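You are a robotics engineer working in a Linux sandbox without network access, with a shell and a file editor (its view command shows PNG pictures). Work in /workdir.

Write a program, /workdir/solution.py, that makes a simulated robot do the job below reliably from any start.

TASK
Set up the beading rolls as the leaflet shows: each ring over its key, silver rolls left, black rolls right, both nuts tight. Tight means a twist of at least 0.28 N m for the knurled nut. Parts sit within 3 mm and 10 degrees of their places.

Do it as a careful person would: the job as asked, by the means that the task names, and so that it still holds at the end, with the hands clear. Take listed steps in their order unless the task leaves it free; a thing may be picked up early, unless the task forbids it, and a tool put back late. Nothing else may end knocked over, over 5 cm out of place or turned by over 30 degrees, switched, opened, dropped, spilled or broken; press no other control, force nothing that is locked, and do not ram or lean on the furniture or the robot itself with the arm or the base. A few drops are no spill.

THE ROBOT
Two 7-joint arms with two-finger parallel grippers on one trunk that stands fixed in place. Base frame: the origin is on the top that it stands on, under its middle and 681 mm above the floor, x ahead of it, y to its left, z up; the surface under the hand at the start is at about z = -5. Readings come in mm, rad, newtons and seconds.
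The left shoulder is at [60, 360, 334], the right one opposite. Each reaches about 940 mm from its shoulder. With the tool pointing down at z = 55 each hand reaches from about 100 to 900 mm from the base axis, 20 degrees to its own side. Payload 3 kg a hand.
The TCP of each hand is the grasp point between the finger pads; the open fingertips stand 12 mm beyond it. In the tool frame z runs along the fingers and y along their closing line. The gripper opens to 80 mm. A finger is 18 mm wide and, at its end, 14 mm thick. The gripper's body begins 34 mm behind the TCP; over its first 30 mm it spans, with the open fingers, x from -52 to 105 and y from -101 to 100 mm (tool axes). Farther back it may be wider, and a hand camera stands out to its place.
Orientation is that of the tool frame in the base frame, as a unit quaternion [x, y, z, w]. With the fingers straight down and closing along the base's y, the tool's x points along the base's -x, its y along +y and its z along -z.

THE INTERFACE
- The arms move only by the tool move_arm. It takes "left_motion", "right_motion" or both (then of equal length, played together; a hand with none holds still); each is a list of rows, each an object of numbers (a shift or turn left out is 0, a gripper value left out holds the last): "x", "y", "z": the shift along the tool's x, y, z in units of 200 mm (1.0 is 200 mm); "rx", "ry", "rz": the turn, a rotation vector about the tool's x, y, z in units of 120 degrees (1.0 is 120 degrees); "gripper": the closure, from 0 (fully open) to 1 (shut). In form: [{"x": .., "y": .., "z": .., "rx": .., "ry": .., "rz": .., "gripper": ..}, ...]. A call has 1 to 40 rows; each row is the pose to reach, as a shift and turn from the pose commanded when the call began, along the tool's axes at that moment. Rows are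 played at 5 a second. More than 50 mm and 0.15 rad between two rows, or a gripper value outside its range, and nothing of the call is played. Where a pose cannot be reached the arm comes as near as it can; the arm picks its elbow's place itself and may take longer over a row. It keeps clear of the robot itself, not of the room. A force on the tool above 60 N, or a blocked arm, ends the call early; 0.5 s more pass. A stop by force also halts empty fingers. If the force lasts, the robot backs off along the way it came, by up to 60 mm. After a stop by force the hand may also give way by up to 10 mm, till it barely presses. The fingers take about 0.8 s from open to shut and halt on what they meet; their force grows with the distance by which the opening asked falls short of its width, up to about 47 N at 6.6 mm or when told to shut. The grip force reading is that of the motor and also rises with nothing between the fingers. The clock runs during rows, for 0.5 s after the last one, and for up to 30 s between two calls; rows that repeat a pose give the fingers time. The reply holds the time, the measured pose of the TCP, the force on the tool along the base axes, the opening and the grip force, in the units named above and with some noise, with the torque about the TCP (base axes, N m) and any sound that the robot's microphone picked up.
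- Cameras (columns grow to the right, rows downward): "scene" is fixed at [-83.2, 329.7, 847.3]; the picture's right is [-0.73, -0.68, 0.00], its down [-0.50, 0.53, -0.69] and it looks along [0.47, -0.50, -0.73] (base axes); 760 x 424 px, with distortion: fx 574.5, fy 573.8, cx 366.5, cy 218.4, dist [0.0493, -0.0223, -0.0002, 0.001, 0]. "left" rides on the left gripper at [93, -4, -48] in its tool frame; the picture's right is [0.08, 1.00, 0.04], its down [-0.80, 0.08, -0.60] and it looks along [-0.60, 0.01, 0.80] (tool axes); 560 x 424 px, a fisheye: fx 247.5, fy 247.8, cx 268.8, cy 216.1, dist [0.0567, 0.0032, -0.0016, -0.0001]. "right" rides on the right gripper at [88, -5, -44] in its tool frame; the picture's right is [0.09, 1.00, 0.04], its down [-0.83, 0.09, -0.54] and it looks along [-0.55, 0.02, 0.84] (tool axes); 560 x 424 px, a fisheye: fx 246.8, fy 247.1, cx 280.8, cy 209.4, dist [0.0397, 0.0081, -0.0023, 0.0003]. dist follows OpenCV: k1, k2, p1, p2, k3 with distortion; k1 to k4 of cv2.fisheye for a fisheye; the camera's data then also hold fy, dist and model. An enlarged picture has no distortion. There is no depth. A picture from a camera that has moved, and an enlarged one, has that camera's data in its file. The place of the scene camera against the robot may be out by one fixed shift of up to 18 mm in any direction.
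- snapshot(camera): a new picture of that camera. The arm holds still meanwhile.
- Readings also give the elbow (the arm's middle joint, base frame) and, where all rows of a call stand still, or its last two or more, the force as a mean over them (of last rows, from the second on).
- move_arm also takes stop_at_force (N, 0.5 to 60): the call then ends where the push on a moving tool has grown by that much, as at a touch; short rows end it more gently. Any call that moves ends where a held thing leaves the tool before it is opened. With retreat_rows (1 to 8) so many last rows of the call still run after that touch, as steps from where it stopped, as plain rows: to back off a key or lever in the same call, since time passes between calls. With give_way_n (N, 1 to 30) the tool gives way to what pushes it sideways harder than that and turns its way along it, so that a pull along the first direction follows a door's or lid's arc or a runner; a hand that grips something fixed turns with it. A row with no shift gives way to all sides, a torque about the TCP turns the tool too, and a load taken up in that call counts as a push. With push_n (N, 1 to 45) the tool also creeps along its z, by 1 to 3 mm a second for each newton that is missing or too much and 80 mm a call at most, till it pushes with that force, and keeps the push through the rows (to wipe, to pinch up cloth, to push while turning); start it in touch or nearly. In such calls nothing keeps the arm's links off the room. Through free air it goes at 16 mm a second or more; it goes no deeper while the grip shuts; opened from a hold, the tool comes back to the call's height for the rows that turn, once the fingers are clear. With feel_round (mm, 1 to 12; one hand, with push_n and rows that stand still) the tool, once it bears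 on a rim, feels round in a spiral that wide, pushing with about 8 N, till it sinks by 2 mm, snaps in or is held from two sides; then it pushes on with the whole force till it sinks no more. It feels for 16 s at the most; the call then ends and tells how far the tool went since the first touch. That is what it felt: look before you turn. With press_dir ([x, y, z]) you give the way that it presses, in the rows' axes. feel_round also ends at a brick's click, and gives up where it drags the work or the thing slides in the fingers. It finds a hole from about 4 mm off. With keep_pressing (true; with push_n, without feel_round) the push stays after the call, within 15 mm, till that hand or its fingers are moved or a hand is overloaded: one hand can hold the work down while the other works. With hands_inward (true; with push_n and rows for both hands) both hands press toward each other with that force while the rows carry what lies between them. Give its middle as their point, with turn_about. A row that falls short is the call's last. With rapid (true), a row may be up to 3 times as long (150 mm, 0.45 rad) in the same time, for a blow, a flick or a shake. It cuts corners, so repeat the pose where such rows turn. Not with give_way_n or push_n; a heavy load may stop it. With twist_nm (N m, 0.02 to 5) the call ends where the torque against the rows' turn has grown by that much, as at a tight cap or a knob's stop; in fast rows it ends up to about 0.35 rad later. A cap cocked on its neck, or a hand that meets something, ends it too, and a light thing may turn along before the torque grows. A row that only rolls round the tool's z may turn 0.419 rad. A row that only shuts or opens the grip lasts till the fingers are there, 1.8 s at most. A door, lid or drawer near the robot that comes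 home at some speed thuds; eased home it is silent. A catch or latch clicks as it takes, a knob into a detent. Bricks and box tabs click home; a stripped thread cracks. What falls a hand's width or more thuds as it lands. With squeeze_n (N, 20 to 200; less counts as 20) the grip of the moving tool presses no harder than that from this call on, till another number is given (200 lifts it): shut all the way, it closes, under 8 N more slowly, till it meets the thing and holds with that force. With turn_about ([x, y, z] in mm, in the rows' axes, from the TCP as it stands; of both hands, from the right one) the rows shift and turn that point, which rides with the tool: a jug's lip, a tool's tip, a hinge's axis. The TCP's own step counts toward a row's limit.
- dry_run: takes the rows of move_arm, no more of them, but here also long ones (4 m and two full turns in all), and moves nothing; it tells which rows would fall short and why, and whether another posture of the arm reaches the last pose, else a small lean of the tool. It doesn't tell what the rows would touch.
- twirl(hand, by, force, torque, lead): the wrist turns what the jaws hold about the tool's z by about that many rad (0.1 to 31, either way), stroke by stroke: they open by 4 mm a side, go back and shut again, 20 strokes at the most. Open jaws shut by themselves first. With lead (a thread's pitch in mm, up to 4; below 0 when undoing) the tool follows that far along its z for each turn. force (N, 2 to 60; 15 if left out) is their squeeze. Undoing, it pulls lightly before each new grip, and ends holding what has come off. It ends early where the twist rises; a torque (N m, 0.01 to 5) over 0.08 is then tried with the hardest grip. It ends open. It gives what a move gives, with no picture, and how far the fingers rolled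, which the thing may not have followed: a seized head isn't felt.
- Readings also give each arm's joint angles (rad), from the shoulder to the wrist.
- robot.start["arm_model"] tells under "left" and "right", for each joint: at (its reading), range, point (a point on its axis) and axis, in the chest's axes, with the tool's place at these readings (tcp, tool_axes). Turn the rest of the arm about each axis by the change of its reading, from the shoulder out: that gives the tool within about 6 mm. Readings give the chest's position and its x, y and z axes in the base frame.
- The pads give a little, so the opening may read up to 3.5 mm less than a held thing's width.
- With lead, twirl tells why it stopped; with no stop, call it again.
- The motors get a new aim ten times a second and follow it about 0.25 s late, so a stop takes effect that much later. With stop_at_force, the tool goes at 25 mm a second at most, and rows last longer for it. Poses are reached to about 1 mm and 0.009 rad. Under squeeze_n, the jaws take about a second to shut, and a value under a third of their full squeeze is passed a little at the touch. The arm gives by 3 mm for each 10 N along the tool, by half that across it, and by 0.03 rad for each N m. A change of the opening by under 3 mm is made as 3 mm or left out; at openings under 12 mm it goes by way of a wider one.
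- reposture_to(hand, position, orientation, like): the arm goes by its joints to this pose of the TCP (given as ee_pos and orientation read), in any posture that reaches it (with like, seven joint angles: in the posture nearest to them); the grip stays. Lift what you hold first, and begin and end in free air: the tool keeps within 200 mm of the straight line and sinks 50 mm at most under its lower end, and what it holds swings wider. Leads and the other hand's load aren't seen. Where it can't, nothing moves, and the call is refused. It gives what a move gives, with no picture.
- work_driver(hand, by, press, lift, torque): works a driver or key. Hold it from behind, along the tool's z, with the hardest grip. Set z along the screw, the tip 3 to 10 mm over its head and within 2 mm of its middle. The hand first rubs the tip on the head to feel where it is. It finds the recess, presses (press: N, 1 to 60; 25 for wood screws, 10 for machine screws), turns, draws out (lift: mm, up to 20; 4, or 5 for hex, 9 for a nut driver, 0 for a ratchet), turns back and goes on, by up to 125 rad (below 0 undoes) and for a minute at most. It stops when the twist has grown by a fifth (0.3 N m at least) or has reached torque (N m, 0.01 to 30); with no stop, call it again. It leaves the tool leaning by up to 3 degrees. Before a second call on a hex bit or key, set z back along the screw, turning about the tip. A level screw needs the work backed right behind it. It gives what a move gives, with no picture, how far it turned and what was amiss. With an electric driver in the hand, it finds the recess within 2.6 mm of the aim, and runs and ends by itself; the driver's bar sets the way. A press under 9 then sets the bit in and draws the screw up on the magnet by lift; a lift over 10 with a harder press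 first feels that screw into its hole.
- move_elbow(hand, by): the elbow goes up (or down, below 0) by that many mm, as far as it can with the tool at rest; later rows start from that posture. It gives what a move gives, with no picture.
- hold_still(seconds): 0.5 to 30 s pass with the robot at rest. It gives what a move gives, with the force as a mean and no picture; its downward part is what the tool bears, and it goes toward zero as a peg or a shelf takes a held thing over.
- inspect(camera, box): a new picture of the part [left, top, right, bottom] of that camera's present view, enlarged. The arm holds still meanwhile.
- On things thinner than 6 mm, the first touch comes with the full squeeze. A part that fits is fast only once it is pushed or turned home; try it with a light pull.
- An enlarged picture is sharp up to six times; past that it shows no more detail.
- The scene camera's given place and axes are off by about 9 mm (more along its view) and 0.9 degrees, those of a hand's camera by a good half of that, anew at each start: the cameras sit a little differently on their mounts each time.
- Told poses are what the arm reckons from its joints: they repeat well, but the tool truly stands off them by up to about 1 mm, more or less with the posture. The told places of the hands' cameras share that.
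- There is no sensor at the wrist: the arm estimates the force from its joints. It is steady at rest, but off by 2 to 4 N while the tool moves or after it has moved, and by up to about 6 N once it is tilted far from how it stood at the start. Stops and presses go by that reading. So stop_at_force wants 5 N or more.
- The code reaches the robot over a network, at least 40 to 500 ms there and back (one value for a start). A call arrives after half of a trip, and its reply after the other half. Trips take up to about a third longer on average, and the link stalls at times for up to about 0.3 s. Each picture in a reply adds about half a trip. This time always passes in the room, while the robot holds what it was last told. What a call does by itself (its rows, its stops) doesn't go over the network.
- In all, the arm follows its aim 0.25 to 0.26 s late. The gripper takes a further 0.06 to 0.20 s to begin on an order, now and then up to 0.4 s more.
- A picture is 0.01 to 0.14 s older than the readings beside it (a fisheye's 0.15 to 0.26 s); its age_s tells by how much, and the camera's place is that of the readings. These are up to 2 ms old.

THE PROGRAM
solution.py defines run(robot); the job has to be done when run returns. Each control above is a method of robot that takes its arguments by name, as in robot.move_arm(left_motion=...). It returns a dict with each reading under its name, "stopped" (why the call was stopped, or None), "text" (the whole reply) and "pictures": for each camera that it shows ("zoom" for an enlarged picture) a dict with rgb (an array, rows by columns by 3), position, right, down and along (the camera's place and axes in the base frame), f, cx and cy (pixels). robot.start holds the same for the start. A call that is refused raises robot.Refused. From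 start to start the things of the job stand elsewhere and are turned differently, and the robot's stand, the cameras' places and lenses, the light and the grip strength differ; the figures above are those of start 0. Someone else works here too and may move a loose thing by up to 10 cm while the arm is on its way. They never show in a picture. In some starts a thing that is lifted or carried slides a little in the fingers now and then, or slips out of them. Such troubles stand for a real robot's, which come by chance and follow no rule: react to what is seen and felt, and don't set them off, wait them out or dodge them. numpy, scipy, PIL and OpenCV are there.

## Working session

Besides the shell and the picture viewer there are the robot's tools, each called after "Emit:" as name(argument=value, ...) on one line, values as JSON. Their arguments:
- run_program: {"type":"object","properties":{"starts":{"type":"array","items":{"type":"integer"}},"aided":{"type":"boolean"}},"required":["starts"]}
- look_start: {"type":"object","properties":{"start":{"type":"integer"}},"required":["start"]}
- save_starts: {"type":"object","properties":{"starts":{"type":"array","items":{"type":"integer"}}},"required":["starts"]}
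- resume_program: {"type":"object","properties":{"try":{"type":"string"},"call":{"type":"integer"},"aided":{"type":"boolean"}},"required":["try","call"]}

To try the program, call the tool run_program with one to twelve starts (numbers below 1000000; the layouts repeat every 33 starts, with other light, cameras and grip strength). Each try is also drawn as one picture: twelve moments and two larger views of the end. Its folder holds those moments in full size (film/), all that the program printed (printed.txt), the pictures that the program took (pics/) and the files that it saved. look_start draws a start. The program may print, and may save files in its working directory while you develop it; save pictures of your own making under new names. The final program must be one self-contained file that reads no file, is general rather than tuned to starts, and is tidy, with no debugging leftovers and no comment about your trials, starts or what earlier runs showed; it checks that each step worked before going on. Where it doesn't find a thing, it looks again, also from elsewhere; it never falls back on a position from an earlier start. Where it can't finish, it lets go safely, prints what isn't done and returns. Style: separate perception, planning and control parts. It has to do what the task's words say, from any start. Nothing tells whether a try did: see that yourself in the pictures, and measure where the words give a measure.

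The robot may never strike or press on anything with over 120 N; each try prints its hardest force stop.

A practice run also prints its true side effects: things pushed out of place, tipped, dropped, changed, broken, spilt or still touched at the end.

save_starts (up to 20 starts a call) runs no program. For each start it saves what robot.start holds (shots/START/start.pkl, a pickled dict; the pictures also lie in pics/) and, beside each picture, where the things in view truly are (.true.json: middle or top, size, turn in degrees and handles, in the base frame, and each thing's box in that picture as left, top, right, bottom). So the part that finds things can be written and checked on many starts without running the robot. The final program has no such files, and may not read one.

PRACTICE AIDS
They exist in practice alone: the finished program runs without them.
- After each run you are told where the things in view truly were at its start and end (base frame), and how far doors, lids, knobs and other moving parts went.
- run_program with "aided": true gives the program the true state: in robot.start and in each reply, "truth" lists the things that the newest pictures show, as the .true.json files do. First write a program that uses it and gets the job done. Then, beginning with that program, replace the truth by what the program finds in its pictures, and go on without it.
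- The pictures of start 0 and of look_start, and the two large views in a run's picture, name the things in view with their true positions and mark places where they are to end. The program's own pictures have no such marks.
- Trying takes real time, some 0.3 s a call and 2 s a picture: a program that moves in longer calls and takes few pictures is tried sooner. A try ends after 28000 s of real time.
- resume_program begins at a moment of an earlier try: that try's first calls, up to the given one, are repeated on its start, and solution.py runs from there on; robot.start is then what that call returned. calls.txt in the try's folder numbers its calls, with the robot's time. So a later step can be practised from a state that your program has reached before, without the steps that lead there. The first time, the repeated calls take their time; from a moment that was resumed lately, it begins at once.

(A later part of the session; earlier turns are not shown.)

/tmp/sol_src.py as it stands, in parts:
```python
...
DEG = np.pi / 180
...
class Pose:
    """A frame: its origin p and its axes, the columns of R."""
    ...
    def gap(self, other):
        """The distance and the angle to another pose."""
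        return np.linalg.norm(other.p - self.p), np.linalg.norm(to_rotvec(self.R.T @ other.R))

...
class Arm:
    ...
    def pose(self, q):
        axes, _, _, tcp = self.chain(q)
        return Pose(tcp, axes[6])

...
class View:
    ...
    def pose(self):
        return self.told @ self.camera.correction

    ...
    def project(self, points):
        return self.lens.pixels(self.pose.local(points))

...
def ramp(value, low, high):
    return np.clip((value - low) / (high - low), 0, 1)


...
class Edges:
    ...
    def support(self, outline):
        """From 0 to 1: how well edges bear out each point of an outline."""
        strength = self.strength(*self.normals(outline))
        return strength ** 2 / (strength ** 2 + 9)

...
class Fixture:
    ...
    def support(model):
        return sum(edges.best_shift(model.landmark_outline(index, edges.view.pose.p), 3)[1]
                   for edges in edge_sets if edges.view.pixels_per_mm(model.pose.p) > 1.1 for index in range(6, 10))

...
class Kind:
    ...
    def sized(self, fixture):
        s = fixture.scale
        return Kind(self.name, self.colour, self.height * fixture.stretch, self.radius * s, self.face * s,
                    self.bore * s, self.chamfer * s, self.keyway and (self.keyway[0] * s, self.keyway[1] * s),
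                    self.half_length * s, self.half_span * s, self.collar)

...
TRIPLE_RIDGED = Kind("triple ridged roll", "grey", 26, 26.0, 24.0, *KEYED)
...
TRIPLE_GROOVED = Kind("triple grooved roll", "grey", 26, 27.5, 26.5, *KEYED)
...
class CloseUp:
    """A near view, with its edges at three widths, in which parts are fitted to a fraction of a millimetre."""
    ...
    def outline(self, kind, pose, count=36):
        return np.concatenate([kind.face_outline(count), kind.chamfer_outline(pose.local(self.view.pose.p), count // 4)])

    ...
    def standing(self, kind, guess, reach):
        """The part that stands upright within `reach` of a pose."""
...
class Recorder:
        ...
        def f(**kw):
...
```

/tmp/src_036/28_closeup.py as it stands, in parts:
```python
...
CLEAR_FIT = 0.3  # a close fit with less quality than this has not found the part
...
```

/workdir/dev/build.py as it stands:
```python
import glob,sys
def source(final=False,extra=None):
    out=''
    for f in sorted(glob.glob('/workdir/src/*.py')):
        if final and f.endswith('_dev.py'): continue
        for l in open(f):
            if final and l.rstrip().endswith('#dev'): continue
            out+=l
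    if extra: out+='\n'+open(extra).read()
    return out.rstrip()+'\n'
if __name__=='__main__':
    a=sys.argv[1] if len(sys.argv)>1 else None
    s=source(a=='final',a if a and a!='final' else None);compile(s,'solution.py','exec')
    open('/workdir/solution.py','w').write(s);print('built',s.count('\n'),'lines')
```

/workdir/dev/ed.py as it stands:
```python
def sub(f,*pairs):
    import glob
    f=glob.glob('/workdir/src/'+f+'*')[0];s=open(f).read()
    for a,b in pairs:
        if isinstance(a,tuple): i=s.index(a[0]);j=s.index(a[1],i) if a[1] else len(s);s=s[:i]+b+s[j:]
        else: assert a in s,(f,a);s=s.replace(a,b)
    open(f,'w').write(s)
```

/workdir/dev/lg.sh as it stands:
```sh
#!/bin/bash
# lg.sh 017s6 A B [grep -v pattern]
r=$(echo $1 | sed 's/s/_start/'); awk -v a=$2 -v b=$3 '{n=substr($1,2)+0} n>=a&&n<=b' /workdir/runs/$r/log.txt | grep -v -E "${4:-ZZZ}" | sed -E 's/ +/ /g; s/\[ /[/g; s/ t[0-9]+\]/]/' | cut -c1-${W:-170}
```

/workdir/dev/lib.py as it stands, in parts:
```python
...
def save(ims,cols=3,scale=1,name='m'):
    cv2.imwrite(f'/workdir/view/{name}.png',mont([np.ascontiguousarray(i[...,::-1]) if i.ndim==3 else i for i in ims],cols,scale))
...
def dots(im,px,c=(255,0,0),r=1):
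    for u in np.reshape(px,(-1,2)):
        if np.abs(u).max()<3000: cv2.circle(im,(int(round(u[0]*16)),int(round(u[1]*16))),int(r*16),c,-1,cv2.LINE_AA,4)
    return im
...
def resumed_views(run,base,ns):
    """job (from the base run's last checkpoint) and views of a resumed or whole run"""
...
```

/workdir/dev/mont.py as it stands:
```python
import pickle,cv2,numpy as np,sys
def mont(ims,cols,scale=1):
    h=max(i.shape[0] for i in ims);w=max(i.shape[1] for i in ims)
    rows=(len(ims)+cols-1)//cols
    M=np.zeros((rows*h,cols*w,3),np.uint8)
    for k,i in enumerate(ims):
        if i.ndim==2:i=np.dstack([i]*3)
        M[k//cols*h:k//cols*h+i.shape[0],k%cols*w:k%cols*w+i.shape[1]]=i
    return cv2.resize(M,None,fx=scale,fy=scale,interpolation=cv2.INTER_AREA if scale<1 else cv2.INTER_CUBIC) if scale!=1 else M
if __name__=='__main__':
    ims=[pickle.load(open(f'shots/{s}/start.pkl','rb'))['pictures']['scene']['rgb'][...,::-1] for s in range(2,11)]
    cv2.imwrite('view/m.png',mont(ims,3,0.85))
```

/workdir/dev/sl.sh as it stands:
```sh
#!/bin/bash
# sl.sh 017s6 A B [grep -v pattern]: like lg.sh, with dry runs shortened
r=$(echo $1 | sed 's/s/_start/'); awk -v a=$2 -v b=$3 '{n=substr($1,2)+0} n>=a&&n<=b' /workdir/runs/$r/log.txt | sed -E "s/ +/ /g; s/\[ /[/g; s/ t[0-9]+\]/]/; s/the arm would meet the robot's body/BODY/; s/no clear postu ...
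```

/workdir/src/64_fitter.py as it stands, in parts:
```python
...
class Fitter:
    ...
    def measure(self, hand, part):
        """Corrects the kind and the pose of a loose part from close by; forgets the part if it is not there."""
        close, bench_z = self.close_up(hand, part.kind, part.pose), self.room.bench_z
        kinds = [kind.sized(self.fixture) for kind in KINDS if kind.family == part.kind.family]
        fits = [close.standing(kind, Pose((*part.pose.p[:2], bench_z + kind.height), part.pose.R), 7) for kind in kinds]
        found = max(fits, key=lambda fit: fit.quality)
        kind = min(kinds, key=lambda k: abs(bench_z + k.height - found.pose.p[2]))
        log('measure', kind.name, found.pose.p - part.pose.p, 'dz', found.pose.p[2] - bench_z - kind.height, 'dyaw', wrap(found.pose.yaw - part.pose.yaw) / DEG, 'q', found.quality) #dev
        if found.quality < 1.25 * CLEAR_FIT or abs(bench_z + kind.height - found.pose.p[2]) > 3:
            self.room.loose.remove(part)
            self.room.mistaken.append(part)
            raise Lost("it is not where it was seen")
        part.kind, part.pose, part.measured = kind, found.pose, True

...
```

Emit:
run_program(starts=[147,134,103,104,106,108,110,111])

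```text
start 147: the program ran to its end; ended at 1601 s after 641 calls; force stops 0; side effects: none; picture: runs/040_start147/film.png
truly, at the start (base frame, mm): long spacer middle [134.0, -58.0, 13.0], turned 59.0 degrees; triple ridged roll middle [363.0, -472.0, 13.0], turned -81.0 degrees; short spacer middle [298.0, -400.0, 8.0], turned 171.0 degrees; twin ridged roll middle [188.0, -261.0, 15.0], turned 144.0 degrees; brass bush middle [470.0, -183.0, 8.0], turned 53.0 degrees; long spacer middle [418.0, -447.0, 13.0], turned -77.0 degrees; triple grooved roll middle [456.0, -57.0, 13.0], turned 153.0 degrees; short spacer middle [98.0, 199.0, 8.0], turned 58.0 degrees; twin grooved roll middle [418.0, 138.0, 15.0], turned -112.0 degrees; brass bush middle [351.0, 238.0, 8.0], turned -16.0 degrees; steady bridge middle [478.0, -520.0, 8.0], turned -120.0 degrees; rim guide middle [230.0, 159.0, 15.0], turned -135.0 degrees; knurled nut middle [351.0, 82.0, 9.0], turned 142.0 degrees; knurled nut middle [284.0, -20.0, 9.0], turned -116.0 degrees; plastic cup middle [429.0, -307.0, 53.0], turned 144.0 degrees; leaflet middle [609.0, -112.0, 140.0], turned -85.0 degrees
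truly, at the end (base frame, mm): long spacer middle [330.0, -173.0, 35.0], turned -83.0 degrees; triple ridged roll middle [323.0, -102.0, 61.0], turned -83.0 degrees; short spacer middle [324.0, -102.0, 82.0], turned -84.0 degrees; twin ridged roll middle [323.0, -102.0, 105.0], turned -84.0 degrees; brass bush middle [330.0, -174.0, 128.0], turned -85.0 degrees; long spacer middle [323.0, -102.0, 35.0], turned -87.0 degrees; triple grooved roll middle [329.0, -174.0, 61.0], turned -83.0 degrees; twin grooved roll middle [329.0, -173.0, 105.0], turned -85.0 degrees; brass bush middle [323.0, -102.0, 128.0], turned -86.0 degrees; steady bridge middle [327.0, -137.0, 144.0], turned -85.0 degrees; rim guide middle [271.0, -143.0, 37.0], turned -85.0 degrees; knurled nut middle [323.0, -102.0, 161.0], turned 151.0 degrees; knurled nut middle [330.0, -174.0, 161.0], turned -70.0 degrees; plastic cup middle [429.0, -307.0, 53.0], turned 144.0 degrees; leaflet middle [609.0, -112.0, 140.0], turned -85.0 degrees
The roll set is assembled.

start 134: the program ran to its end; ended at 1228 s after 458 calls; force stops 0; side effects: none; picture: runs/040_start134/film.png
truly, at the start (base frame, mm): long spacer middle [412.0, -183.0, 11.0], turned -89.0 degrees; triple ridged roll middle [367.0, -249.0, 11.0], turned -152.0 degrees; short spacer middle [266.0, -300.0, 7.0], turned -80.0 degrees; twin ridged roll middle [417.0, 69.0, 13.0], turned -130.0 degrees; brass bush middle [301.0, 128.0, 7.0], turned 128.0 degrees; long spacer middle [467.0, 209.0, 11.0], turned 119.0 degrees; triple grooved roll middle [478.0, 141.0, 11.0], turned 113.0 degrees; short spacer middle [129.0, -68.0, 7.0], turned -30.0 degrees; twin grooved roll middle [178.0, -193.0, 13.0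], turned -50.0 degrees; brass bush middle [235.0, -517.0, 7.0], turned -130.0 degrees; steady bridge middle [413.0, -463.0, 7.0], turned -144.0 degrees; rim guide middle [308.0, 207.0, 13.0], turned -65.0 degrees; knurled nut middle [244.0, -441.0, 8.0], turned -149.0 degrees; knurled nut middle [422.0, -327.0, 8.0], turned 41.0 degrees; leaflet middle [575.0, -119.0, 119.0], turned -89.0 degrees; deionised water jug middle [603.0, -548.0, 127.0], turned 121.0 degrees
truly, at the end (base frame, mm): long spacer middle [298.0, -158.0, 32.0], turned -87.0 degrees; triple ridged roll middle [296.0, -93.0, 57.0], turned -88.0 degrees; short spacer middle [296.0, -94.0, 77.0], turned -88.0 degrees; twin ridged roll middle [296.0, -94.0, 99.0], turned -88.0 degrees; brass bush middle [296.0, -94.0, 121.0], turned -89.0 degrees; long spacer middle [296.0, -93.0, 32.0], turned -87.0 degrees; triple grooved roll middle [298.0, -158.0, 57.0], turned -88.0 degrees; twin grooved roll middle [297.0, -159.0, 99.0], turned -89.0 degrees; brass bush middle [298.0, -159.0, 121.0], turned -89.0 degrees; steady bridge middle [297.0, -125.0, 137.0], turned -89.0 degrees; rim guide middle [247.0, -128.0, 34.0], turned 91.0 degrees; knurled nut middle [298.0, -158.0, 153.0], turned 150.0 degrees; knurled nut middle [296.0, -94.0, 153.0], turned -17.0 degrees; leaflet middle [575.0, -119.0, 119.0], turned -89.0 degrees
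The roll set is assembled.

start 103: the program ran to its end; ended at 1283 s after 479 calls; force stops 0; side effects: none; picture: runs/040_start103/film.png
truly, at the start (base frame, mm): long spacer middle [434.0, 236.0, 4.0], turned 167.0 degrees; triple ridged roll middle [418.0, -191.0, 4.0], turned -130.0 degrees; short spacer middle [92.0, 142.0, -1.0], turned 107.0 degrees; twin ridged roll middle [132.0, -160.0, 6.0], turned 132.0 degrees; brass bush middle [405.0, 137.0, -1.0], turned -43.0 degrees; long spacer middle [346.0, -461.0, 4.0], turned -17.0 degrees; triple grooved roll middle [272.0, -259.0, 4.0], turned 78.0 degrees; short spacer middle [373.0, -264.0, -1.0], turned -50.0 degrees; twin grooved roll middle [190.0, 36.0, 6.0], turned 118.0 degrees; brass bush middle [384.0, -125.0, -1.0], turned 37.0 degrees; steady bridge middle [472.0, -433.0, -1.0], turned 77.0 degrees; rim guide middle [303.0, 206.0, 6.0], turned 7.0 degrees; knurled nut middle [408.0, 0.0, 0.0], turned 32.0 degrees; knurled nut middle [455.0, -242.0, 0.0], turned 159.0 degrees; leaflet middle [589.0, -72.0, 114.0], turned -87.0 degrees; spray bottle middle [515.0, -599.0, 120.0], turned -160.0 degrees
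truly, at the end (base frame, mm): long spacer middle [302.0, -72.0, 26.0], turned -81.0 degrees; triple ridged roll middle [302.0, -72.0, 53.0], turned -84.0 degrees; twin ridged roll middle [302.0, -72.0, 99.0], turned -84.0 degrees; brass bush middle [302.0, -72.0, 122.0], turned -85.0 degrees; long spacer middle [309.0, -144.0, 26.0], turned -83.0 degrees; triple grooved roll middle [309.0, -144.0, 53.0], turned -84.0 degrees; short spacer middle [302.0, -72.0, 75.0], turned -84.0 degrees; twin grooved roll middle [309.0, -144.0, 99.0], turned -83.0 degrees; brass bush middle [310.0, -144.0, 122.0], turned -84.0 degrees; steady bridge middle [307.0, -108.0, 139.0], turned -84.0 degrees; rim guide middle [251.0, -113.0, 28.0], turned 96.0 degrees; knurled nut middle [303.0, -72.0, 157.0], turned -153.0 degrees; knurled nut middle [310.0, -144.0, 157.0], turned -3.0 degrees
The roll set is assembled.

start 104: the program ran to its end; ended at 1102 s after 413 calls; force stops 0; side effects: none; picture: runs/040_start104/film.png
truly, at the start (base frame, mm): long spacer middle [426.0, -202.0, 7.0], turned 166.0 degrees; triple ridged roll middle [447.0, -427.0, 7.0], turned -30.0 degrees; short spacer middle [174.0, 85.0, 2.0], turned 66.0 degrees; twin ridged roll middle [324.0, -311.0, 9.0], turned -93.0 degrees; brass bush middle [209.0, 201.0, 2.0], turned 57.0 degrees; long spacer middle [80.0, -97.0, 7.0], turned -151.0 degrees; triple grooved roll middle [386.0, 156.0, 7.0], turned 140.0 degrees; short spacer middle [298.0, 207.0, 2.0], turned -120.0 degrees; twin grooved roll middle [288.0, 84.0, 9.0], turned 106.0 degrees; brass bush middle [221.0, -63.0, 2.0], turned 136.0 degrees; steady bridge middle [281.0, -435.0, 2.0], turned 61.0 degrees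; rim guide middle [539.0, 162.0, 9.0], turned -4.0 degrees; knurled nut middle [491.0, 279.0, 3.0], turned -6.0 degrees; knurled nut middle [183.0, -112.0, 3.0], turned -86.0 degrees; deionised water jug middle [645.0, -483.0, 125.0], turned -156.0 degrees; spray bottle middle [361.0, -581.0, 124.0], turned -167.0 degrees
truly, at the end (base frame, mm): long spacer middle [325.0, -28.0, 30.0], turned -88.0 degrees; triple ridged roll middle [325.0, -27.0, 56.0], turned -87.0 degrees; short spacer middle [327.0, -99.0, 77.0], turned -88.0 degrees; twin ridged roll middle [325.0, -28.0, 100.0], turned -88.0 degrees; brass bush middle [325.0, -28.0, 123.0], turned -89.0 degrees; triple grooved roll middle [327.0, -99.0, 56.0], turned -88.0 degrees; short spacer middle [325.0, -27.0, 77.0], turned -89.0 degrees; twin grooved roll middle [327.0, -99.0, 100.0], turned -89.0 degrees; brass bush middle [327.0, -99.0, 123.0], turned -89.0 degrees; steady bridge middle [327.0, -63.0, 139.0], turned -89.0 degrees; rim guide middle [271.0, -65.0, 32.0], turned 92.0 degrees; knurled nut middle [325.0, -27.0, 157.0], turned 130.0 degrees; knurled nut middle [327.0, -99.0, 157.0], turned -142.0 degrees
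The roll set is assembled.

start 106: the program ran to its end; ended at 1116 s after 466 calls; force stops 0; side effects: none; picture: runs/040_start106/film.png
truly, at the start (base frame, mm): long spacer middle [197.0, 17.0, 11.0], turned -18.0 degrees; triple ridged roll middle [270.0, -79.0, 11.0], turned 14.0 degrees; short spacer middle [161.0, 172.0, 6.0], turned 162.0 degrees; twin ridged roll middle [371.0, -247.0, 13.0], turned 27.0 degrees; brass bush middle [252.0, 329.0, 6.0], turned 94.0 degrees; long spacer middle [381.0, 379.0, 11.0], turned 58.0 degrees; triple grooved roll middle [97.0, -171.0, 11.0], turned -23.0 degrees; short spacer middle [366.0, -65.0, 6.0], turned 147.0 degrees; twin grooved roll middle [376.0, 159.0, 13.0], turned -38.0 degrees; brass bush middle [154.0, 93.0, 6.0], turned -129.0 degrees; steady bridge middle [284.0, -378.0, 6.0], turned 64.0 degrees; rim guide middle [204.0, 483.0, 13.0], turned -61.0 degrees; knurled nut middle [48.0, 184.0, 7.0], turned 124.0 degrees; knurled nut middle [86.0, -73.0, 7.0], turned -9.0 degrees; deionised water jug middle [594.0, -303.0, 130.0], turned -78.0 degrees; leaflet middle [535.0, 117.0, 127.0], turned -83.0 degrees
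truly, at the end (base frame, mm): long spacer middle [292.0, 40.0, 34.0], turned -83.0 degrees; triple ridged roll middle [284.0, 113.0, 60.0], turned -83.0 degrees; short spacer middle [292.0, 40.0, 81.0], turned -82.0 degrees; twin ridged roll middle [283.0, 113.0, 105.0], turned -83.0 degrees; brass bush middle [284.0, 113.0, 128.0], turned -83.0 degrees; long spacer middle [284.0, 114.0, 34.0], turned -84.0 degrees; triple grooved roll middle [292.0, 40.0, 60.0], turned -83.0 degrees; short spacer middle [284.0, 114.0, 81.0], turned -83.0 degrees; twin grooved roll middle [292.0, 40.0, 105.0], turned -82.0 degrees; brass bush middle [292.0, 40.0, 128.0], turned -84.0 degrees; steady bridge middle [287.0, 76.0, 144.0], turned 97.0 degrees; rim guide middle [231.0, 69.0, 36.0], turned -83.0 degrees; knurled nut middle [293.0, 40.0, 161.0], turned 83.0 degrees; knurled nut middle [284.0, 113.0, 161.0], turned 0.0 degrees; leaflet middle [535.0, 117.0, 127.0], turned -83.0 degrees
The roll set is assembled.

start 108: the program ran to its end; ended at 1507 s after 543 calls; force stops 0; side effects: none; picture: runs/040_start108/film.png
truly, at the start (base frame, mm): long spacer middle [450.0, 314.0, 10.0], turned 110.0 degrees; triple ridged roll middle [207.0, -151.0, 10.0], turned 165.0 degrees; short spacer middle [468.0, -309.0, 5.0], turned 0.0 degrees; twin ridged roll middle [256.0, -275.0, 13.0], turned 5.0 degrees; brass bush middle [426.0, -100.0, 5.0], turned -145.0 degrees; long spacer middle [352.0, 442.0, 10.0], turned 176.0 degrees; triple grooved roll middle [271.0, 249.0, 10.0], turned 44.0 degrees; short spacer middle [422.0, 30.0, 5.0], turned -20.0 degrees; twin grooved roll middle [256.0, 354.0, 13.0], turned -120.0 degrees; brass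 bush middle [151.0, 41.0, 5.0], turned 50.0 degrees; steady bridge middle [392.0, -451.0, 5.0], turned 41.0 degrees; rim guide middle [45.0, 193.0, 13.0], turned 12.0 degrees; knurled nut middle [149.0, -36.0, 6.0], turned -59.0 degrees; knurled nut middle [401.0, -299.0, 6.0], turned -17.0 degrees; leaflet middle [578.0, 55.0, 145.0], turned -86.0 degrees; spray bottle middle [589.0, 458.0, 137.0], turned 27.0 degrees
truly, at the end (base frame, mm): long spacer middle [292.0, -7.0, 34.0], turned -85.0 degrees; triple ridged roll middle [286.0, 72.0, 61.0], turned -87.0 degrees; short spacer middle [286.0, 72.0, 83.0], turned -86.0 degrees; twin ridged roll middle [286.0, 73.0, 107.0], turned -85.0 degrees; brass bush middle [286.0, 72.0, 131.0], turned -85.0 degrees; long spacer middle [286.0, 73.0, 34.0], turned -85.0 degrees; triple grooved roll middle [292.0, -7.0, 61.0], turned -86.0 degrees; short spacer middle [293.0, -7.0, 83.0], turned -86.0 degrees; twin grooved roll middle [292.0, -7.0, 107.0], turned -86.0 degrees; brass bush middle [292.0, -7.0, 131.0], turned -85.0 degrees; steady bridge middle [290.0, 32.0, 148.0], turned 94.0 degrees; rim guide middle [228.0, 28.0, 36.0], turned 94.0 degrees; knurled nut middle [292.0, -7.0, 165.0], turned -123.0 degrees; knurled nut middle [286.0, 72.0, 165.0], turned -51.0 degrees
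The roll set is assembled.

start 110: the program ran to its end; ended at 1652 s after 909 calls; force stops 0; side effects: none; picture: runs/040_start110/film.png
truly, at the start (base frame, mm): long spacer middle [275.0, -404.0, 9.0], turned 42.0 degrees; triple ridged roll middle [467.0, -14.0, 9.0], turned -112.0 degrees; short spacer middle [457.0, 313.0, 3.0], turned 134.0 degrees; twin ridged roll middle [257.0, 190.0, 11.0], turned 123.0 degrees; brass bush middle [634.0, -380.0, 3.0], turned -78.0 degrees; long spacer middle [225.0, -311.0, 9.0], turned -30.0 degrees; triple grooved roll middle [376.0, -307.0, 9.0], turned -146.0 degrees; short spacer middle [478.0, -318.0, 3.0], turned -6.0 degrees; twin grooved roll middle [303.0, 50.0, 11.0], turned -79.0 degrees; brass bush middle [444.0, -389.0, 3.0], turned 65.0 degrees; steady bridge middle [336.0, -535.0, 3.0], turned -43.0 degrees; rim guide middle [537.0, -192.0, 11.0], turned -78.0 degrees; knurled nut middle [508.0, 130.0, 4.0], turned 159.0 degrees; knurled nut middle [541.0, -441.0, 4.0], turned 73.0 degrees; leaflet middle [706.0, -31.0, 141.0], turned -88.0 degrees
truly, at the end (base frame, mm): long spacer middle [394.0, -211.0, 33.0], turned -84.0 degrees; triple ridged roll middle [387.0, -138.0, 61.0], turned -83.0 degrees; short spacer middle [457.0, 313.0, 3.0], turned 134.0 degrees; twin ridged roll middle [257.0, 190.0, 11.0], turned 123.0 degrees; brass bush middle [634.0, -380.0, 3.0], turned -78.0 degrees; long spacer middle [387.0, -138.0, 33.0], turned -85.0 degrees; triple grooved roll middle [376.0, -307.0, 9.0], turned -146.0 degrees; short spacer middle [478.0, -318.0, 3.0], turned -6.0 degrees; twin grooved roll middle [303.0, 50.0, 11.0], turned -79.0 degrees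; brass bush middle [444.0, -389.0, 3.0], turned 65.0 degrees; steady bridge middle [336.0, -535.0, 3.0], turned -43.0 degrees; rim guide middle [537.0, -192.0, 11.0], turned -78.0 degrees; knurled nut middle [508.0, 130.0, 4.0], turned 159.0 degrees; knurled nut middle [541.0, -441.0, 4.0], turned 73.0 degrees
Not done: right triple grooved roll, left short spacer, right short spacer, left twin ridged roll, right twin grooved roll, left brass bush, right brass bush, steady bridge, left knurled nut, right knurled nut, rim guide - it is not where it was seen

start 111: the program ran to its end; ended at 1381 s after 489 calls; force stops 0; side effects: none; picture: runs/040_start111/film.png
truly, at the start (base frame, mm): long spacer middle [322.0, 48.0, 5.0], turned -15.0 degrees; triple ridged roll middle [543.0, -394.0, 5.0], turned -158.0 degrees; short spacer middle [448.0, -318.0, 0.0], turned -149.0 degrees; twin ridged roll middle [452.0, -53.0, 7.0], turned -135.0 degrees; brass bush middle [462.0, -129.0, 0.0], turned -128.0 degrees; triple grooved roll middle [551.0, 185.0, 5.0], turned 104.0 degrees; twin grooved roll middle [426.0, -207.0, 7.0], turned 101.0 degrees; brass bush middle [252.0, -312.0, 0.0], turned -176.0 degrees; steady bridge middle [384.0, -458.0, 0.0], turned 50.0 degrees; rim guide middle [439.0, 266.0, 7.0], turned -109.0 degrees; knurled nut middle [552.0, 276.0, 1.0], turned 6.0 degrees; knurled nut middle [428.0, 108.0, 1.0], turned -117.0 degrees; leaflet middle [621.0, -81.0, 119.0], turned -89.0 degrees
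truly, at the end (base frame, mm): long spacer middle [332.0, -123.0, 29.0], turned -89.0 degrees; triple ridged roll middle [331.0, -49.0, 57.0], turned -88.0 degrees; short spacer middle [330.0, -49.0, 80.0], turned -89.0 degrees; twin ridged roll middle [330.0, -49.0, 105.0], turned -87.0 degrees; brass bush middle [332.0, -123.0, 130.0], turned -88.0 degrees; long spacer middle [331.0, -49.0, 29.0], turned -90.0 degrees; triple grooved roll middle [331.0, -123.0, 57.0], turned -89.0 degrees; twin grooved roll middle [331.0, -123.0, 105.0], turned -89.0 degrees; brass bush middle [330.0, -49.0, 130.0], turned -89.0 degrees; rim guide middle [273.0, -87.0, 31.0], turned -89.0 degrees; knurled nut middle [331.0, -49.0, 166.0], turned 96.0 degrees; knurled nut middle [332.0, -123.0, 166.0], turned 154.0 degrees
The roll set is assembled.
```

```bash
cd /workdir; W=150 dev/sl.sh 040s110 0 420 "hop|way |False|approach|slide|grasp|dry_run" | grep -v "stock [lsbrk]" | head -40
```

```text
[102] bundle 19 views 54 marks, miss [0.12 0.26 0.49] arm [0.3 0.38 0.1 ] [-2.44 4.3 -9.42 0.04 0.1 0.28 -0.56 -3.92 7.24 -0.71 0.12 -0.21]
[102] bundle 19 views 138 marks, miss [0.2 0.47 1.8 ] arm [0.31 0.36 0.12] [-2.52 4. -9.13 0.01 0.11 0.25 -0.41 -3.43 7.55 -0.6 0.1 -0.25]
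[102] bundle 19 views 139 marks, miss [0.19 0.45 0.85] arm [0.32 0.38 0.11] [-2.54 3.96 -9.13 0.01 0.12 0.25 -0.39 -3.49 7.6 -0.61 0.09 -0.25]
[102] stock twin grooved roll [304.81 49.82 28.59] -168.64 0.79 (0.81, -1.0, 0.55, 5, 0.95) True
[102] stock twin ridged roll [258.47 189.49 28.59] 32.99 0.64 (0.81, -1.2, 1.05, 5, 0.87) True
[102] stock triple grooved roll [377.63 -306.81 24.25] 124.21 0.61 (0.62, -1.0, 0.43, 5, 0.96) True
[102] stock triple ridged roll [468.34 -13.54 24.25] 156.88 0.59 (0.63, -1.6, 1.28, 5, 0.88) True
[102] survey done 28 [381.19 -175.22 18.82] 1.02 1.09 cpu 26.75
[102] === SEAT left long spacer cpu 32.43
[111] measure long spacer [-0.59 1.38 -0.6 ] dz -0.6 dyaw 3.62 q 0.65
[118] held [-0.04 -0.28 -0.72] [0.06 0.15 0.71] q 0.78
[122] move_arm {'heard': 'thud'}
[125] SEATED left long spacer [0.27 1.47 0.68] q 0.69
[125] === SEAT right long spacer cpu 34.54
[133] measure long spacer [0.55 1.4 -0.63] dz -0.63 dyaw 0.2 q 0.75
[141] held [0.57 -0.18 0.86] [0.13 -0.14 0.17] q 0.73
[145] move_arm {'heard': 'thud'}
[148] SEATED right long spacer [0.94 -0.31 0.57] q 0.5
[148] === SEAT left triple ridged roll cpu 36.27
[153] measure triple ridged roll [-1.05 0.36 -0.42] dz -0.42 dyaw 1.58 q 0.7
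[160] held [-0.18 0. -0.28] [0.07 0.12 0.06] q 0.61
[167] SEATED left triple ridged roll [0.05 0.48 0.4 ] q 0.5
[167] === SEAT right triple grooved roll cpu 37.36
[175] measure triple grooved roll [-0.84 -0.46 -0.53] dz -0.53 dyaw -0.2 q 0.36
[175] TROUBLE Lost('it is not where it was seen')
[212] measure triple grooved roll [-0.75 -0.38 -0.42] dz -0.42 dyaw 1.86 q 0.3
[212] TROUBLE Lost('it is not where it was seen')
[249] measure triple grooved roll [-0.88 -0.22 -0.07] dz -0.07 dyaw 0.27 q 0.32
[249] TROUBLE Lost('it is not where it was seen')
[286] measure triple grooved roll [-0.95 -0.23 -0.13] dz -0.13 dyaw 0.44 q 0.32
[286] TROUBLE Lost('it is not where it was seen')
[323] measure triple grooved roll [-0.92 -0.03 -0.57] dz -0.57 dyaw 1.86 q 0.32
[323] TROUBLE Lost('it is not where it was seen')
[360] measure triple grooved roll [-0.98 -0.12 -0.32] dz -0.32 dyaw 1.11 q 0.3
[360] TROUBLE Lost('it is not where it was seen')
[397] measure triple grooved roll [-0.91 0.17 -0.28] dz -0.28 dyaw 1.45 q 0.32
[397] TROUBLE Lost('it is not where it was seen')
```

```bash
cd /workdir && sed -n 1,62p src/28_closeup.py; grep -n -A48 "^class Edges" src/22_image.py
```

```text
# ======================================================================================
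# Perception: close-ups of a part on the bench, in the hand and in its seat
# ======================================================================================

CLEAR_FIT = 0.3  # a close fit with less quality than this has not found the part


class CloseUp:
    """A near view, with its edges at three widths, in which parts are fitted to a fraction of a millimetre."""

    def __init__(self, view, point):
        self.view = view
        self.sharpness = view.pixels_per_mm(point)
        self.coarse, self.medium, self.fine = ([Edges(view, max(width * self.sharpness, least))]
                                               for width, least in ((0.5, 1.5), (0.25, 1.0), (0.17, 1.0)))
        self.reaches = np.maximum(np.array([0.7, 0.45, 0.3]) * self.sharpness, 2)
        ahead = unit(point - view.pose.p)
        across = unit(np.cross(view.pose.R[:, 1], ahead))
        self.sight_axes = np.array([across, np.cross(ahead, across), ahead]).T

    def outline(self, kind, pose, count=36):
        return np.concatenate([kind.face_outline(count), kind.chamfer_outline(pose.local(self.view.pose.p), count // 4)])

    def refine(self, kind, pose, doubt, axes=np.eye(3)):
        pose, (borne,) = fit_pose(self.outline(kind, pose, 72), pose, self.fine, np.array(doubt), self.reaches, axes)
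        rim, bore = np.nan_to_num(borne[:144], nan=CLEAR_FIT).reshape(2, -1).mean(1)
        return Part(kind, pose, float(np.sqrt(rim * bore)))

    @staticmethod
    def best_of(parts):
        return max(itertools.islice(parts, 4), key=lambda part: part.quality)

    def with_keyway(self, part):
        """The part turned to its keyway, if it has one."""
        if part.kind.keyway:
            notch = part.kind.keyway_outline(24)
            pose, clearness = turn_to_keyway(part.kind, part.pose, self.fine)
            pose = search_outline(notch, pose, self.fine, offsets(rz=about(8, 0.5) * DEG), pose.R)
            part.pose, _ = fit_pose(notch, pose, self.fine, np.array([0, 0, 0, 0, 0, 0.05]), self.reaches[-1:], pose.R)
            part.quality *= 0.4 + 0.6 * ramp(clearness, 0.05, 0.25)
            part.info = clearness #dev
        return part

    def standing(self, kind, guess, reach):
        """The part that stands upright within `reach` of a pose."""
        def polish(pose):
            changes = offsets(x=about(1.05, 0.35), y=about(1.05, 0.35), z=about(4, 2))
            pose = search_outline(outline, pose, self.medium, changes, self.sight_axes)
            if kind.is_bar:
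                pose = search_outline(outline, pose, self.medium, offsets(y=about(2, 0.4), rz=about(0.06, 0.007)), pose.R)
            return self.refine(kind, pose, (3, 3, 3, 0, 0, 0.05 * kind.is_bar))

        outline = self.outline(kind, guess)
        spread = offsets(x=about(reach, 1), y=about(reach, 1), z=about(5, 5))
        starts = likely_poses(outline, guess, self.coarse, spread, self.sight_axes)
        return self.with_keyway(self.best_of(map(polish, starts)))

    def held(self, kind, grip):
        """The part in the fingers, which may have slid and swung between them since it had this grip."""
        def polish(pose):
            changes = offsets(x=about(1, 0.5), y=about(0.8, 0.4), z=about(0.7, 0.35), ry=about(swing, swing / 2))
109:class Edges:
110-    """The edges of one view, to be compared with outlines: arrays of points and tangents, (..., 2, 3)."""
111-
112-    def __init__(self, view, blur=1.0):
113-        self.view = view
114-        shade = cv2.GaussianBlur(np.log(view.rgb.astype(np.float32) + 12), (0, 0), blur)
115-        self.slopes = [cv2.Sobel(shade, cv2.CV_32F, *order, scale=2000 * blur).astype(np.int16) for order in ((1, 0), (0, 1))]
116-        self.grain = max(float(np.median(np.linalg.norm(np.dstack(self.slopes)[::4, ::4], axis=-1))), 64.0)
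117-
118-    def normals(self, outline):
119-        pixels = self.view.project(outline[..., 0, :])
120-        along = unit(self.view.project(outline[..., 0, :] + 0.05 * outline[..., 1, :]) - pixels)
121-        return pixels, along[..., ::-1] * [1, -1]
122-
123-    def strength(self, pixels, normals):
124-        """How strongly the colour changes along the normals, in units of the picture's grain."""
125-        dx, dy = (self.view.sample(slope, pixels) for slope in self.slopes)
126-        nx, ny = normals[..., :1], normals[..., 1:]
127-        across, along = np.linalg.norm(dx * nx + dy * ny, axis=-1), np.linalg.norm(dx * ny - dy * nx, axis=-1)
128-        return np.maximum(across - along, 0) / self.grain
129-
130-    def visible(self, outline):
131-        return seen_in(self.view, outline[..., 0, :], 3)
132-
133-    def support(self, outline):
134-        """From 0 to 1: how well edges bear out each point of an outline."""
135-        strength = self.strength(*self.normals(outline))
136-        return strength ** 2 / (strength ** 2 + 9)
137-
138-    def best_shift(self, outline, reach):
139-        """The shift in the picture, up to `reach` pixels, that lays an outline best on edges, and its support."""
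140-        pixels, normals = self.normals(outline)
141-        best = np.zeros(2)
142-        for steps in (np.arange(-reach, reach + 0.1, 1.0), np.arange(-1, 1.01, 0.2)):
143-            shifts = best + np.stack(np.meshgrid(steps, steps), -1).reshape(-1, 2)
144-            strength = self.strength(pixels + shifts[:, None], normals)
145-            scores = (strength / (strength + 8)).mean(1)
146-            best = shifts[scores.argmax()]
147-        return best, scores.max()
148-
149-    def nearest(self, outline, reach):
150-        """For each point of an outline the best edge within `reach` pixels: its place, normal and weight."""
151-        pixels, normals = self.normals(outline)
152-        offsets = np.linspace(-reach, reach, int(4 * reach) + 3)
153-        strength = self.strength(pixels[:, None] + offsets[:, None] * normals[:, None], normals[:, None])
154-        before, middle, after = strength[:, :-2], strength[:, 1:-1], strength[:, 2:]
155-        merit = middle / (middle + 6) * np.exp(-(offsets[1:-1] / reach) ** 2)
156-        merit = np.where((middle >= before) & (middle > after), merit, 0)
157-        at = np.arange(len(pixels)), merit.argmax(1)
```

```bash
cd /workdir && grep -h "measure " runs/0{23,25,30,35,36,38,40}_*/log.txt | sed -E 's/ +/ /g; s/\[ /[/g' | awk '$NF<0.5' | sed -E 's/^\[[0-9]+ t[0-9]+\] measure //' | sort -k1,2 | awk '!/triple grooved roll \[-0.[789]/' | cut -c1-90 | head -40; cat > /tmp/t4.py <<'X'
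exec(open('/workdir/dev/lib.py').read())
job,V=resumed_views('040_start110','040_start110',{175,212,153});ims=[]
for n,v in V.items():
    k=(TRIPLE_GROOVED if n>160 else TRIPLE_RIDGED).sized(job.scout.fixture);p=Pose((376.8,-307.2,23.8) if n>160 else (467.3,-13.2,23.8))
    c=CloseUp(v,p.p);f=c.standing(k,p,7);o=c.outline(k,f.pose,72);s=c.fine[0].support(o);sm=c.medium[0].support(o)
    print(n,f.quality,f.info,c.sharpness,[e[0].grain for e in (c.fine,c.medium,c.coarse)],s[:72].mean(),s[72:144].mean(),sm[:72].mean(),sm[72:144].mean())
    im=np.clip((v.rgb/255.)**.6*255,0,255).astype(np.uint8);ims.append(cv2.resize(dots(im,v.project(o[::2,0])),(400,400)))
save(ims,3,1)
X
python3 /tmp/t4.py
```

```text
brass bush [1.41 2.96 1.51] dz 1.51 dyaw -165.99 q 0.03
knurled nut [-0.15 0.61 0.15] dz 0.15 dyaw 0.0 q 0.49
knurled nut [-0.18 -0.15 0.14] dz 0.14 dyaw 0.0 q 0.49
knurled nut [-0.96 1.42 0.14] dz 0.14 dyaw 0.0 q 0.46
knurled nut [0.1 0.85 -0.24] dz -0.24 dyaw 0.0 q 0.49
knurled nut [0.28 0.25 0.53] dz 0.53 dyaw 0.0 q 0.46
long spacer [-0.8 -2.94 -4.2 ] dz -4.2 dyaw 157.51 q 0.25
long spacer [-0.84 -9.94 -4.69] dz -4.69 dyaw 40.35 q 0.04
long spacer [-3.74 -6.93 -4.34] dz -4.34 dyaw 116.03 q 0.2
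long spacer [0.77 3.86 10.64] dz 10.64 dyaw -3.01 q 0.04
long spacer [2.66 2.8 0.61] dz 0.61 dyaw -93.08 q 0.21
long spacer [3.68 -6.2 -4.14] dz -4.14 dyaw -168.2 q 0.03
long spacer [6.09 2.99 7.42] dz 7.42 dyaw -34.29 q 0.05
rim guide [2.38 -5.52 -0.43] dz -0.43 dyaw -0.32 q 0.29
short spacer [-1.66 -9.19 -14.4 ] dz -3.97 dyaw -10.47 q 0.11
short spacer [-4.18 -6.93 -13.99] dz -3.57 dyaw -9.4 q 0.14
short spacer [-4.19 3.13 -23.39] dz -12.98 dyaw 26.49 q 0.09
short spacer [-8.97 4.17 -12.79] dz -2.37 dyaw -40.44 q 0.14
short spacer [0.85 9.65 -7. ] dz 3.42 dyaw -27.33 q 0.08
short spacer [1.76 -6.06 -10.61] dz -0.18 dyaw 46.5 q 0.19
short spacer [6.35 0.53 -7.14] dz 3.28 dyaw 2.42 q 0.24
short spacer [7.78 -3.63 -5.67] dz 5.55 dyaw -138.84 q 0.04
steady bridge [2.48 2.56 -5.27] dz -5.27 dyaw 0.77 q 0.03
triple grooved roll [-0.03 -0.34 -0.33] dz -0.33 dyaw -0.46 q 0.45
triple grooved roll [-0.03 0.13 -0.35] dz -0.35 dyaw 3.37 q 0.47
triple grooved roll [-0.45 -0.28 -0.24] dz -0.24 dyaw 2.24 q 0.29
triple grooved roll [-0.64 -0.26 -0.28] dz -0.28 dyaw 0.78 q 0.29
triple grooved roll [-1.07 -0.05 -0.38] dz -0.38 dyaw 2.61 q 0.31
triple grooved roll [-1.07 -0.29 -0.38] dz -0.38 dyaw 0.17 q 0.36
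triple grooved roll [-1.1 -0.28 -0.13] dz -0.13 dyaw 0.28 q 0.34
triple grooved roll [-1.15 -0.34 0.34] dz 0.34 dyaw -0.6 q 0.46
triple grooved roll [-1.21 -0. -0.35] dz -0.35 dyaw 1.8 q 0.34
triple grooved roll [0.05 0.32 -0.53] dz -0.53 dyaw -0.39 q 0.46
triple grooved roll [0.55 -0.2 0. ] dz 0.0 dyaw 2.05 q 0.43
triple grooved roll [0.73 0.28 -0.55] dz -0.55 dyaw -0.81 q 0.49
twin grooved roll [-0.2 -0.39 0.1 ] dz 0.1 dyaw 3.01 q 0.48
twin grooved roll [-0.23 0.5 0.09] dz -0.58 dyaw 0.16 q 0.46
twin grooved roll [-0.3 -0.61 -0.29] dz -0.29 dyaw 3.16 q 0.46
twin ridged roll [-5.49 5. 10.5 ] dz 6.34 dyaw 80.54 q 0.03
twin ridged roll [2.36 -6.78 6.03] dz 6.03 dyaw -57.38 q 0.12
153 0.6773962232578926 0.9784324328708233 6.729828384933042 [233.4384285140281, 234.33416304829657, 298.2054655603298] 0.0 0.0 0.0 0.0
175 0.35329630484680075 0.9383359318916962 6.457987676271361 [292.82759430821733, 281.7507763838711, 303.23670613061404] 0.0 0.0 0.0 0.0
212 0.3076463227531239 0.9616344056212481 6.467265525717355 [283.3099009574729, 274.7926490950754, 300.90945476368404] 0.0 0.0 0.0 0.0
```

View /workdir/view/m.png

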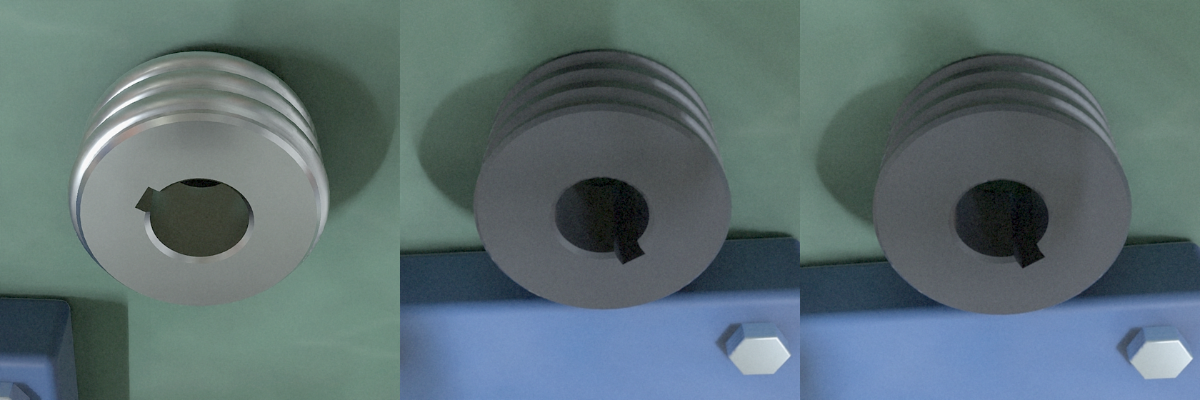

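```bash
cd /workdir && cat > /tmp/e.py <<'X'
exec(open('/workdir/dev/ed.py').read())
sub('28',('part.quality *= 0.4 + 0.6 * ramp(clearness, 0.05, 0.25)','part.quality *= 0.4 + 0.6 * ramp(clearness, 0.05, 0.25) + 0.4 * ramp(clearness, 0.6, 0.9)'),
('"""The part turned to its keyway, if it has one."""','"""The part turned to its keyway, if it has one; the clearer that shows, the better the fit counts."""'))
sub('64',('''        if found.quality < 1.25 * CLEAR_FIT or abs''','''        shift, turn = found.pose.gap(part.pose)
        least = CLEAR_FIT * (0.7 if shift < 2.5 and turn < 8 * DEG else 1.25)
        if found.quality < least or abs'''))
X
python3 /tmp/e.py; sed -n 62,92p src/28_closeup.py; python3 dev/sum.py 040 | sed -E "s/STOP '[^@]*(torque grew|sank and)[^@]*@[0-9]+,? ?//g" | grep -v "^040" | cut -c1-420; python3 dev/build.py
```

```text
            changes = offsets(x=about(1, 0.5), y=about(0.8, 0.4), z=about(0.7, 0.35), ry=about(swing, swing / 2))
            pose = search_outline(outline, pose, self.medium, changes, tool.R)
            return self.refine(kind, pose @ grip.inverse(), (3, 1, 3, 0.02, 0.1, 0.02 * kind.is_bar), tool.R)

        tool, fits, swing = self.view.tool, [], 1.2 / max(kind.radius, kind.half_length)
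        outline = placed(self.outline(kind, tool @ grip.inverse()), grip.inverse())
        for slide, tilt in ((2, swing), (2.6, 0.5), (8, 0.3)):
            spread = offsets(x=about(slide, 1.3), z=about(slide, 1) + slide // 3, ry=about(tilt, swing))
            starts = likely_poses(outline[::2], tool, self.coarse, spread, tool.R)
            fits.append(self.with_keyway(self.best_of(map(polish, starts))))
            if fits[-1].quality > 1.5 * CLEAR_FIT:
                break
        return self.best_of(fits)

    def seated(self, kind, seat_pose):
        """The part that sits on its shaft or pins, at about the height of its seat."""
        outline = self.outline(kind, seat_pose)
        spread = offsets(x=about(1.2, 0.6), y=about(1.2, 0.6), z=about(8, 0.7) + 4)
        return self.best_of(self.refine(kind, pose, (0.5, 0.5, 3, 0, 0, 0.01 * kind.is_bar))
                            for pose in likely_poses(outline, seat_pose, self.medium, spread))

    def tip_shift(self, centre, radius):
        """How far the flat tip of a shaft or pin shows beside where it was thought, if it shows clearly."""
        outline, pose = arc_outline(radius, 0, full_turn(40)), Pose(centre)
        pose = search_outline(outline, pose, self.medium, offsets(x=about(2.7, 0.3), y=about(2.7, 0.3)))
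        pose, (borne,) = fit_pose(outline, pose, self.fine, np.array([1, 1, 0, 0, 0, 0]), self.reaches[1:])
        log('tip', pose.p - centre, np.nan_to_num(borne).mean()) #dev
        shift, along_view = pose.p - centre, unit(self.sight_axes[:, 2] * [1, 1, 0])
        return (shift - 0.5 * along_view * (shift @ along_view)) * (np.nan_to_num(borne).mean() > 0.65)
     |RigTwiGroRol: the part slipped out of the @274 |SteBri: the part slipped out of the @375 |LefKnuNut: |RigKnuNut: 
     |LefKnuNut: x3 |RigKnuNut: 
     |RigTriGroRol: NOTE take back@171 |LefKnuNut: |RigKnuNut: 
     |LefLonSpa: the part slipped out of the @102x2 |RigLonSpa: the part slipped out of the @165 |RigTriGroRol: NOTE take back@229 |LefKnuNut: the fingers did not get it@411, NOTE examined knurled nut [ 362.57 -261.@443, |RigKnuNut: 
     |RigTriGroRol: it is not where it was seen@175x20, NOTE examined triple grooved roll [ 377.@204x14, NOTE examined triple grooved roll [ 378.@389x6
     |RigTriGroRol: it does not stand as it seem@164, the fingers did not get it@173, the part slipped out of the @186, WAY FAILED right None (np.float64(11.960@212 |LefBraBus: the part slipped out of the @333 |LefKnuNut: |RigKnuNut: 
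     |RigTriGroRol: it does not stand as it seem@159 |LefKnuNut: |RigKnuNut: it has turned in the fingers@372x3, x3
     |RigLonSpa: the part slipped out of the @128 |LefShoSpa: NOTE caught@238x2 |RigTwiGroRol: it does not stand as it seem@303 |LefBraBus: the part slipped out of the @334 |RigBraBus: REFUSED reposture_to it found no way the@380x8, blk@383x2 |LefKnuNut: |RigKnuNut: the part slipped out of the @477, NOTE examined knurled nut [336.82 -16.52@503, it does not come to stand up@517x2, NOTE examined knurled nut [334.43  85
built 3109 lines
```

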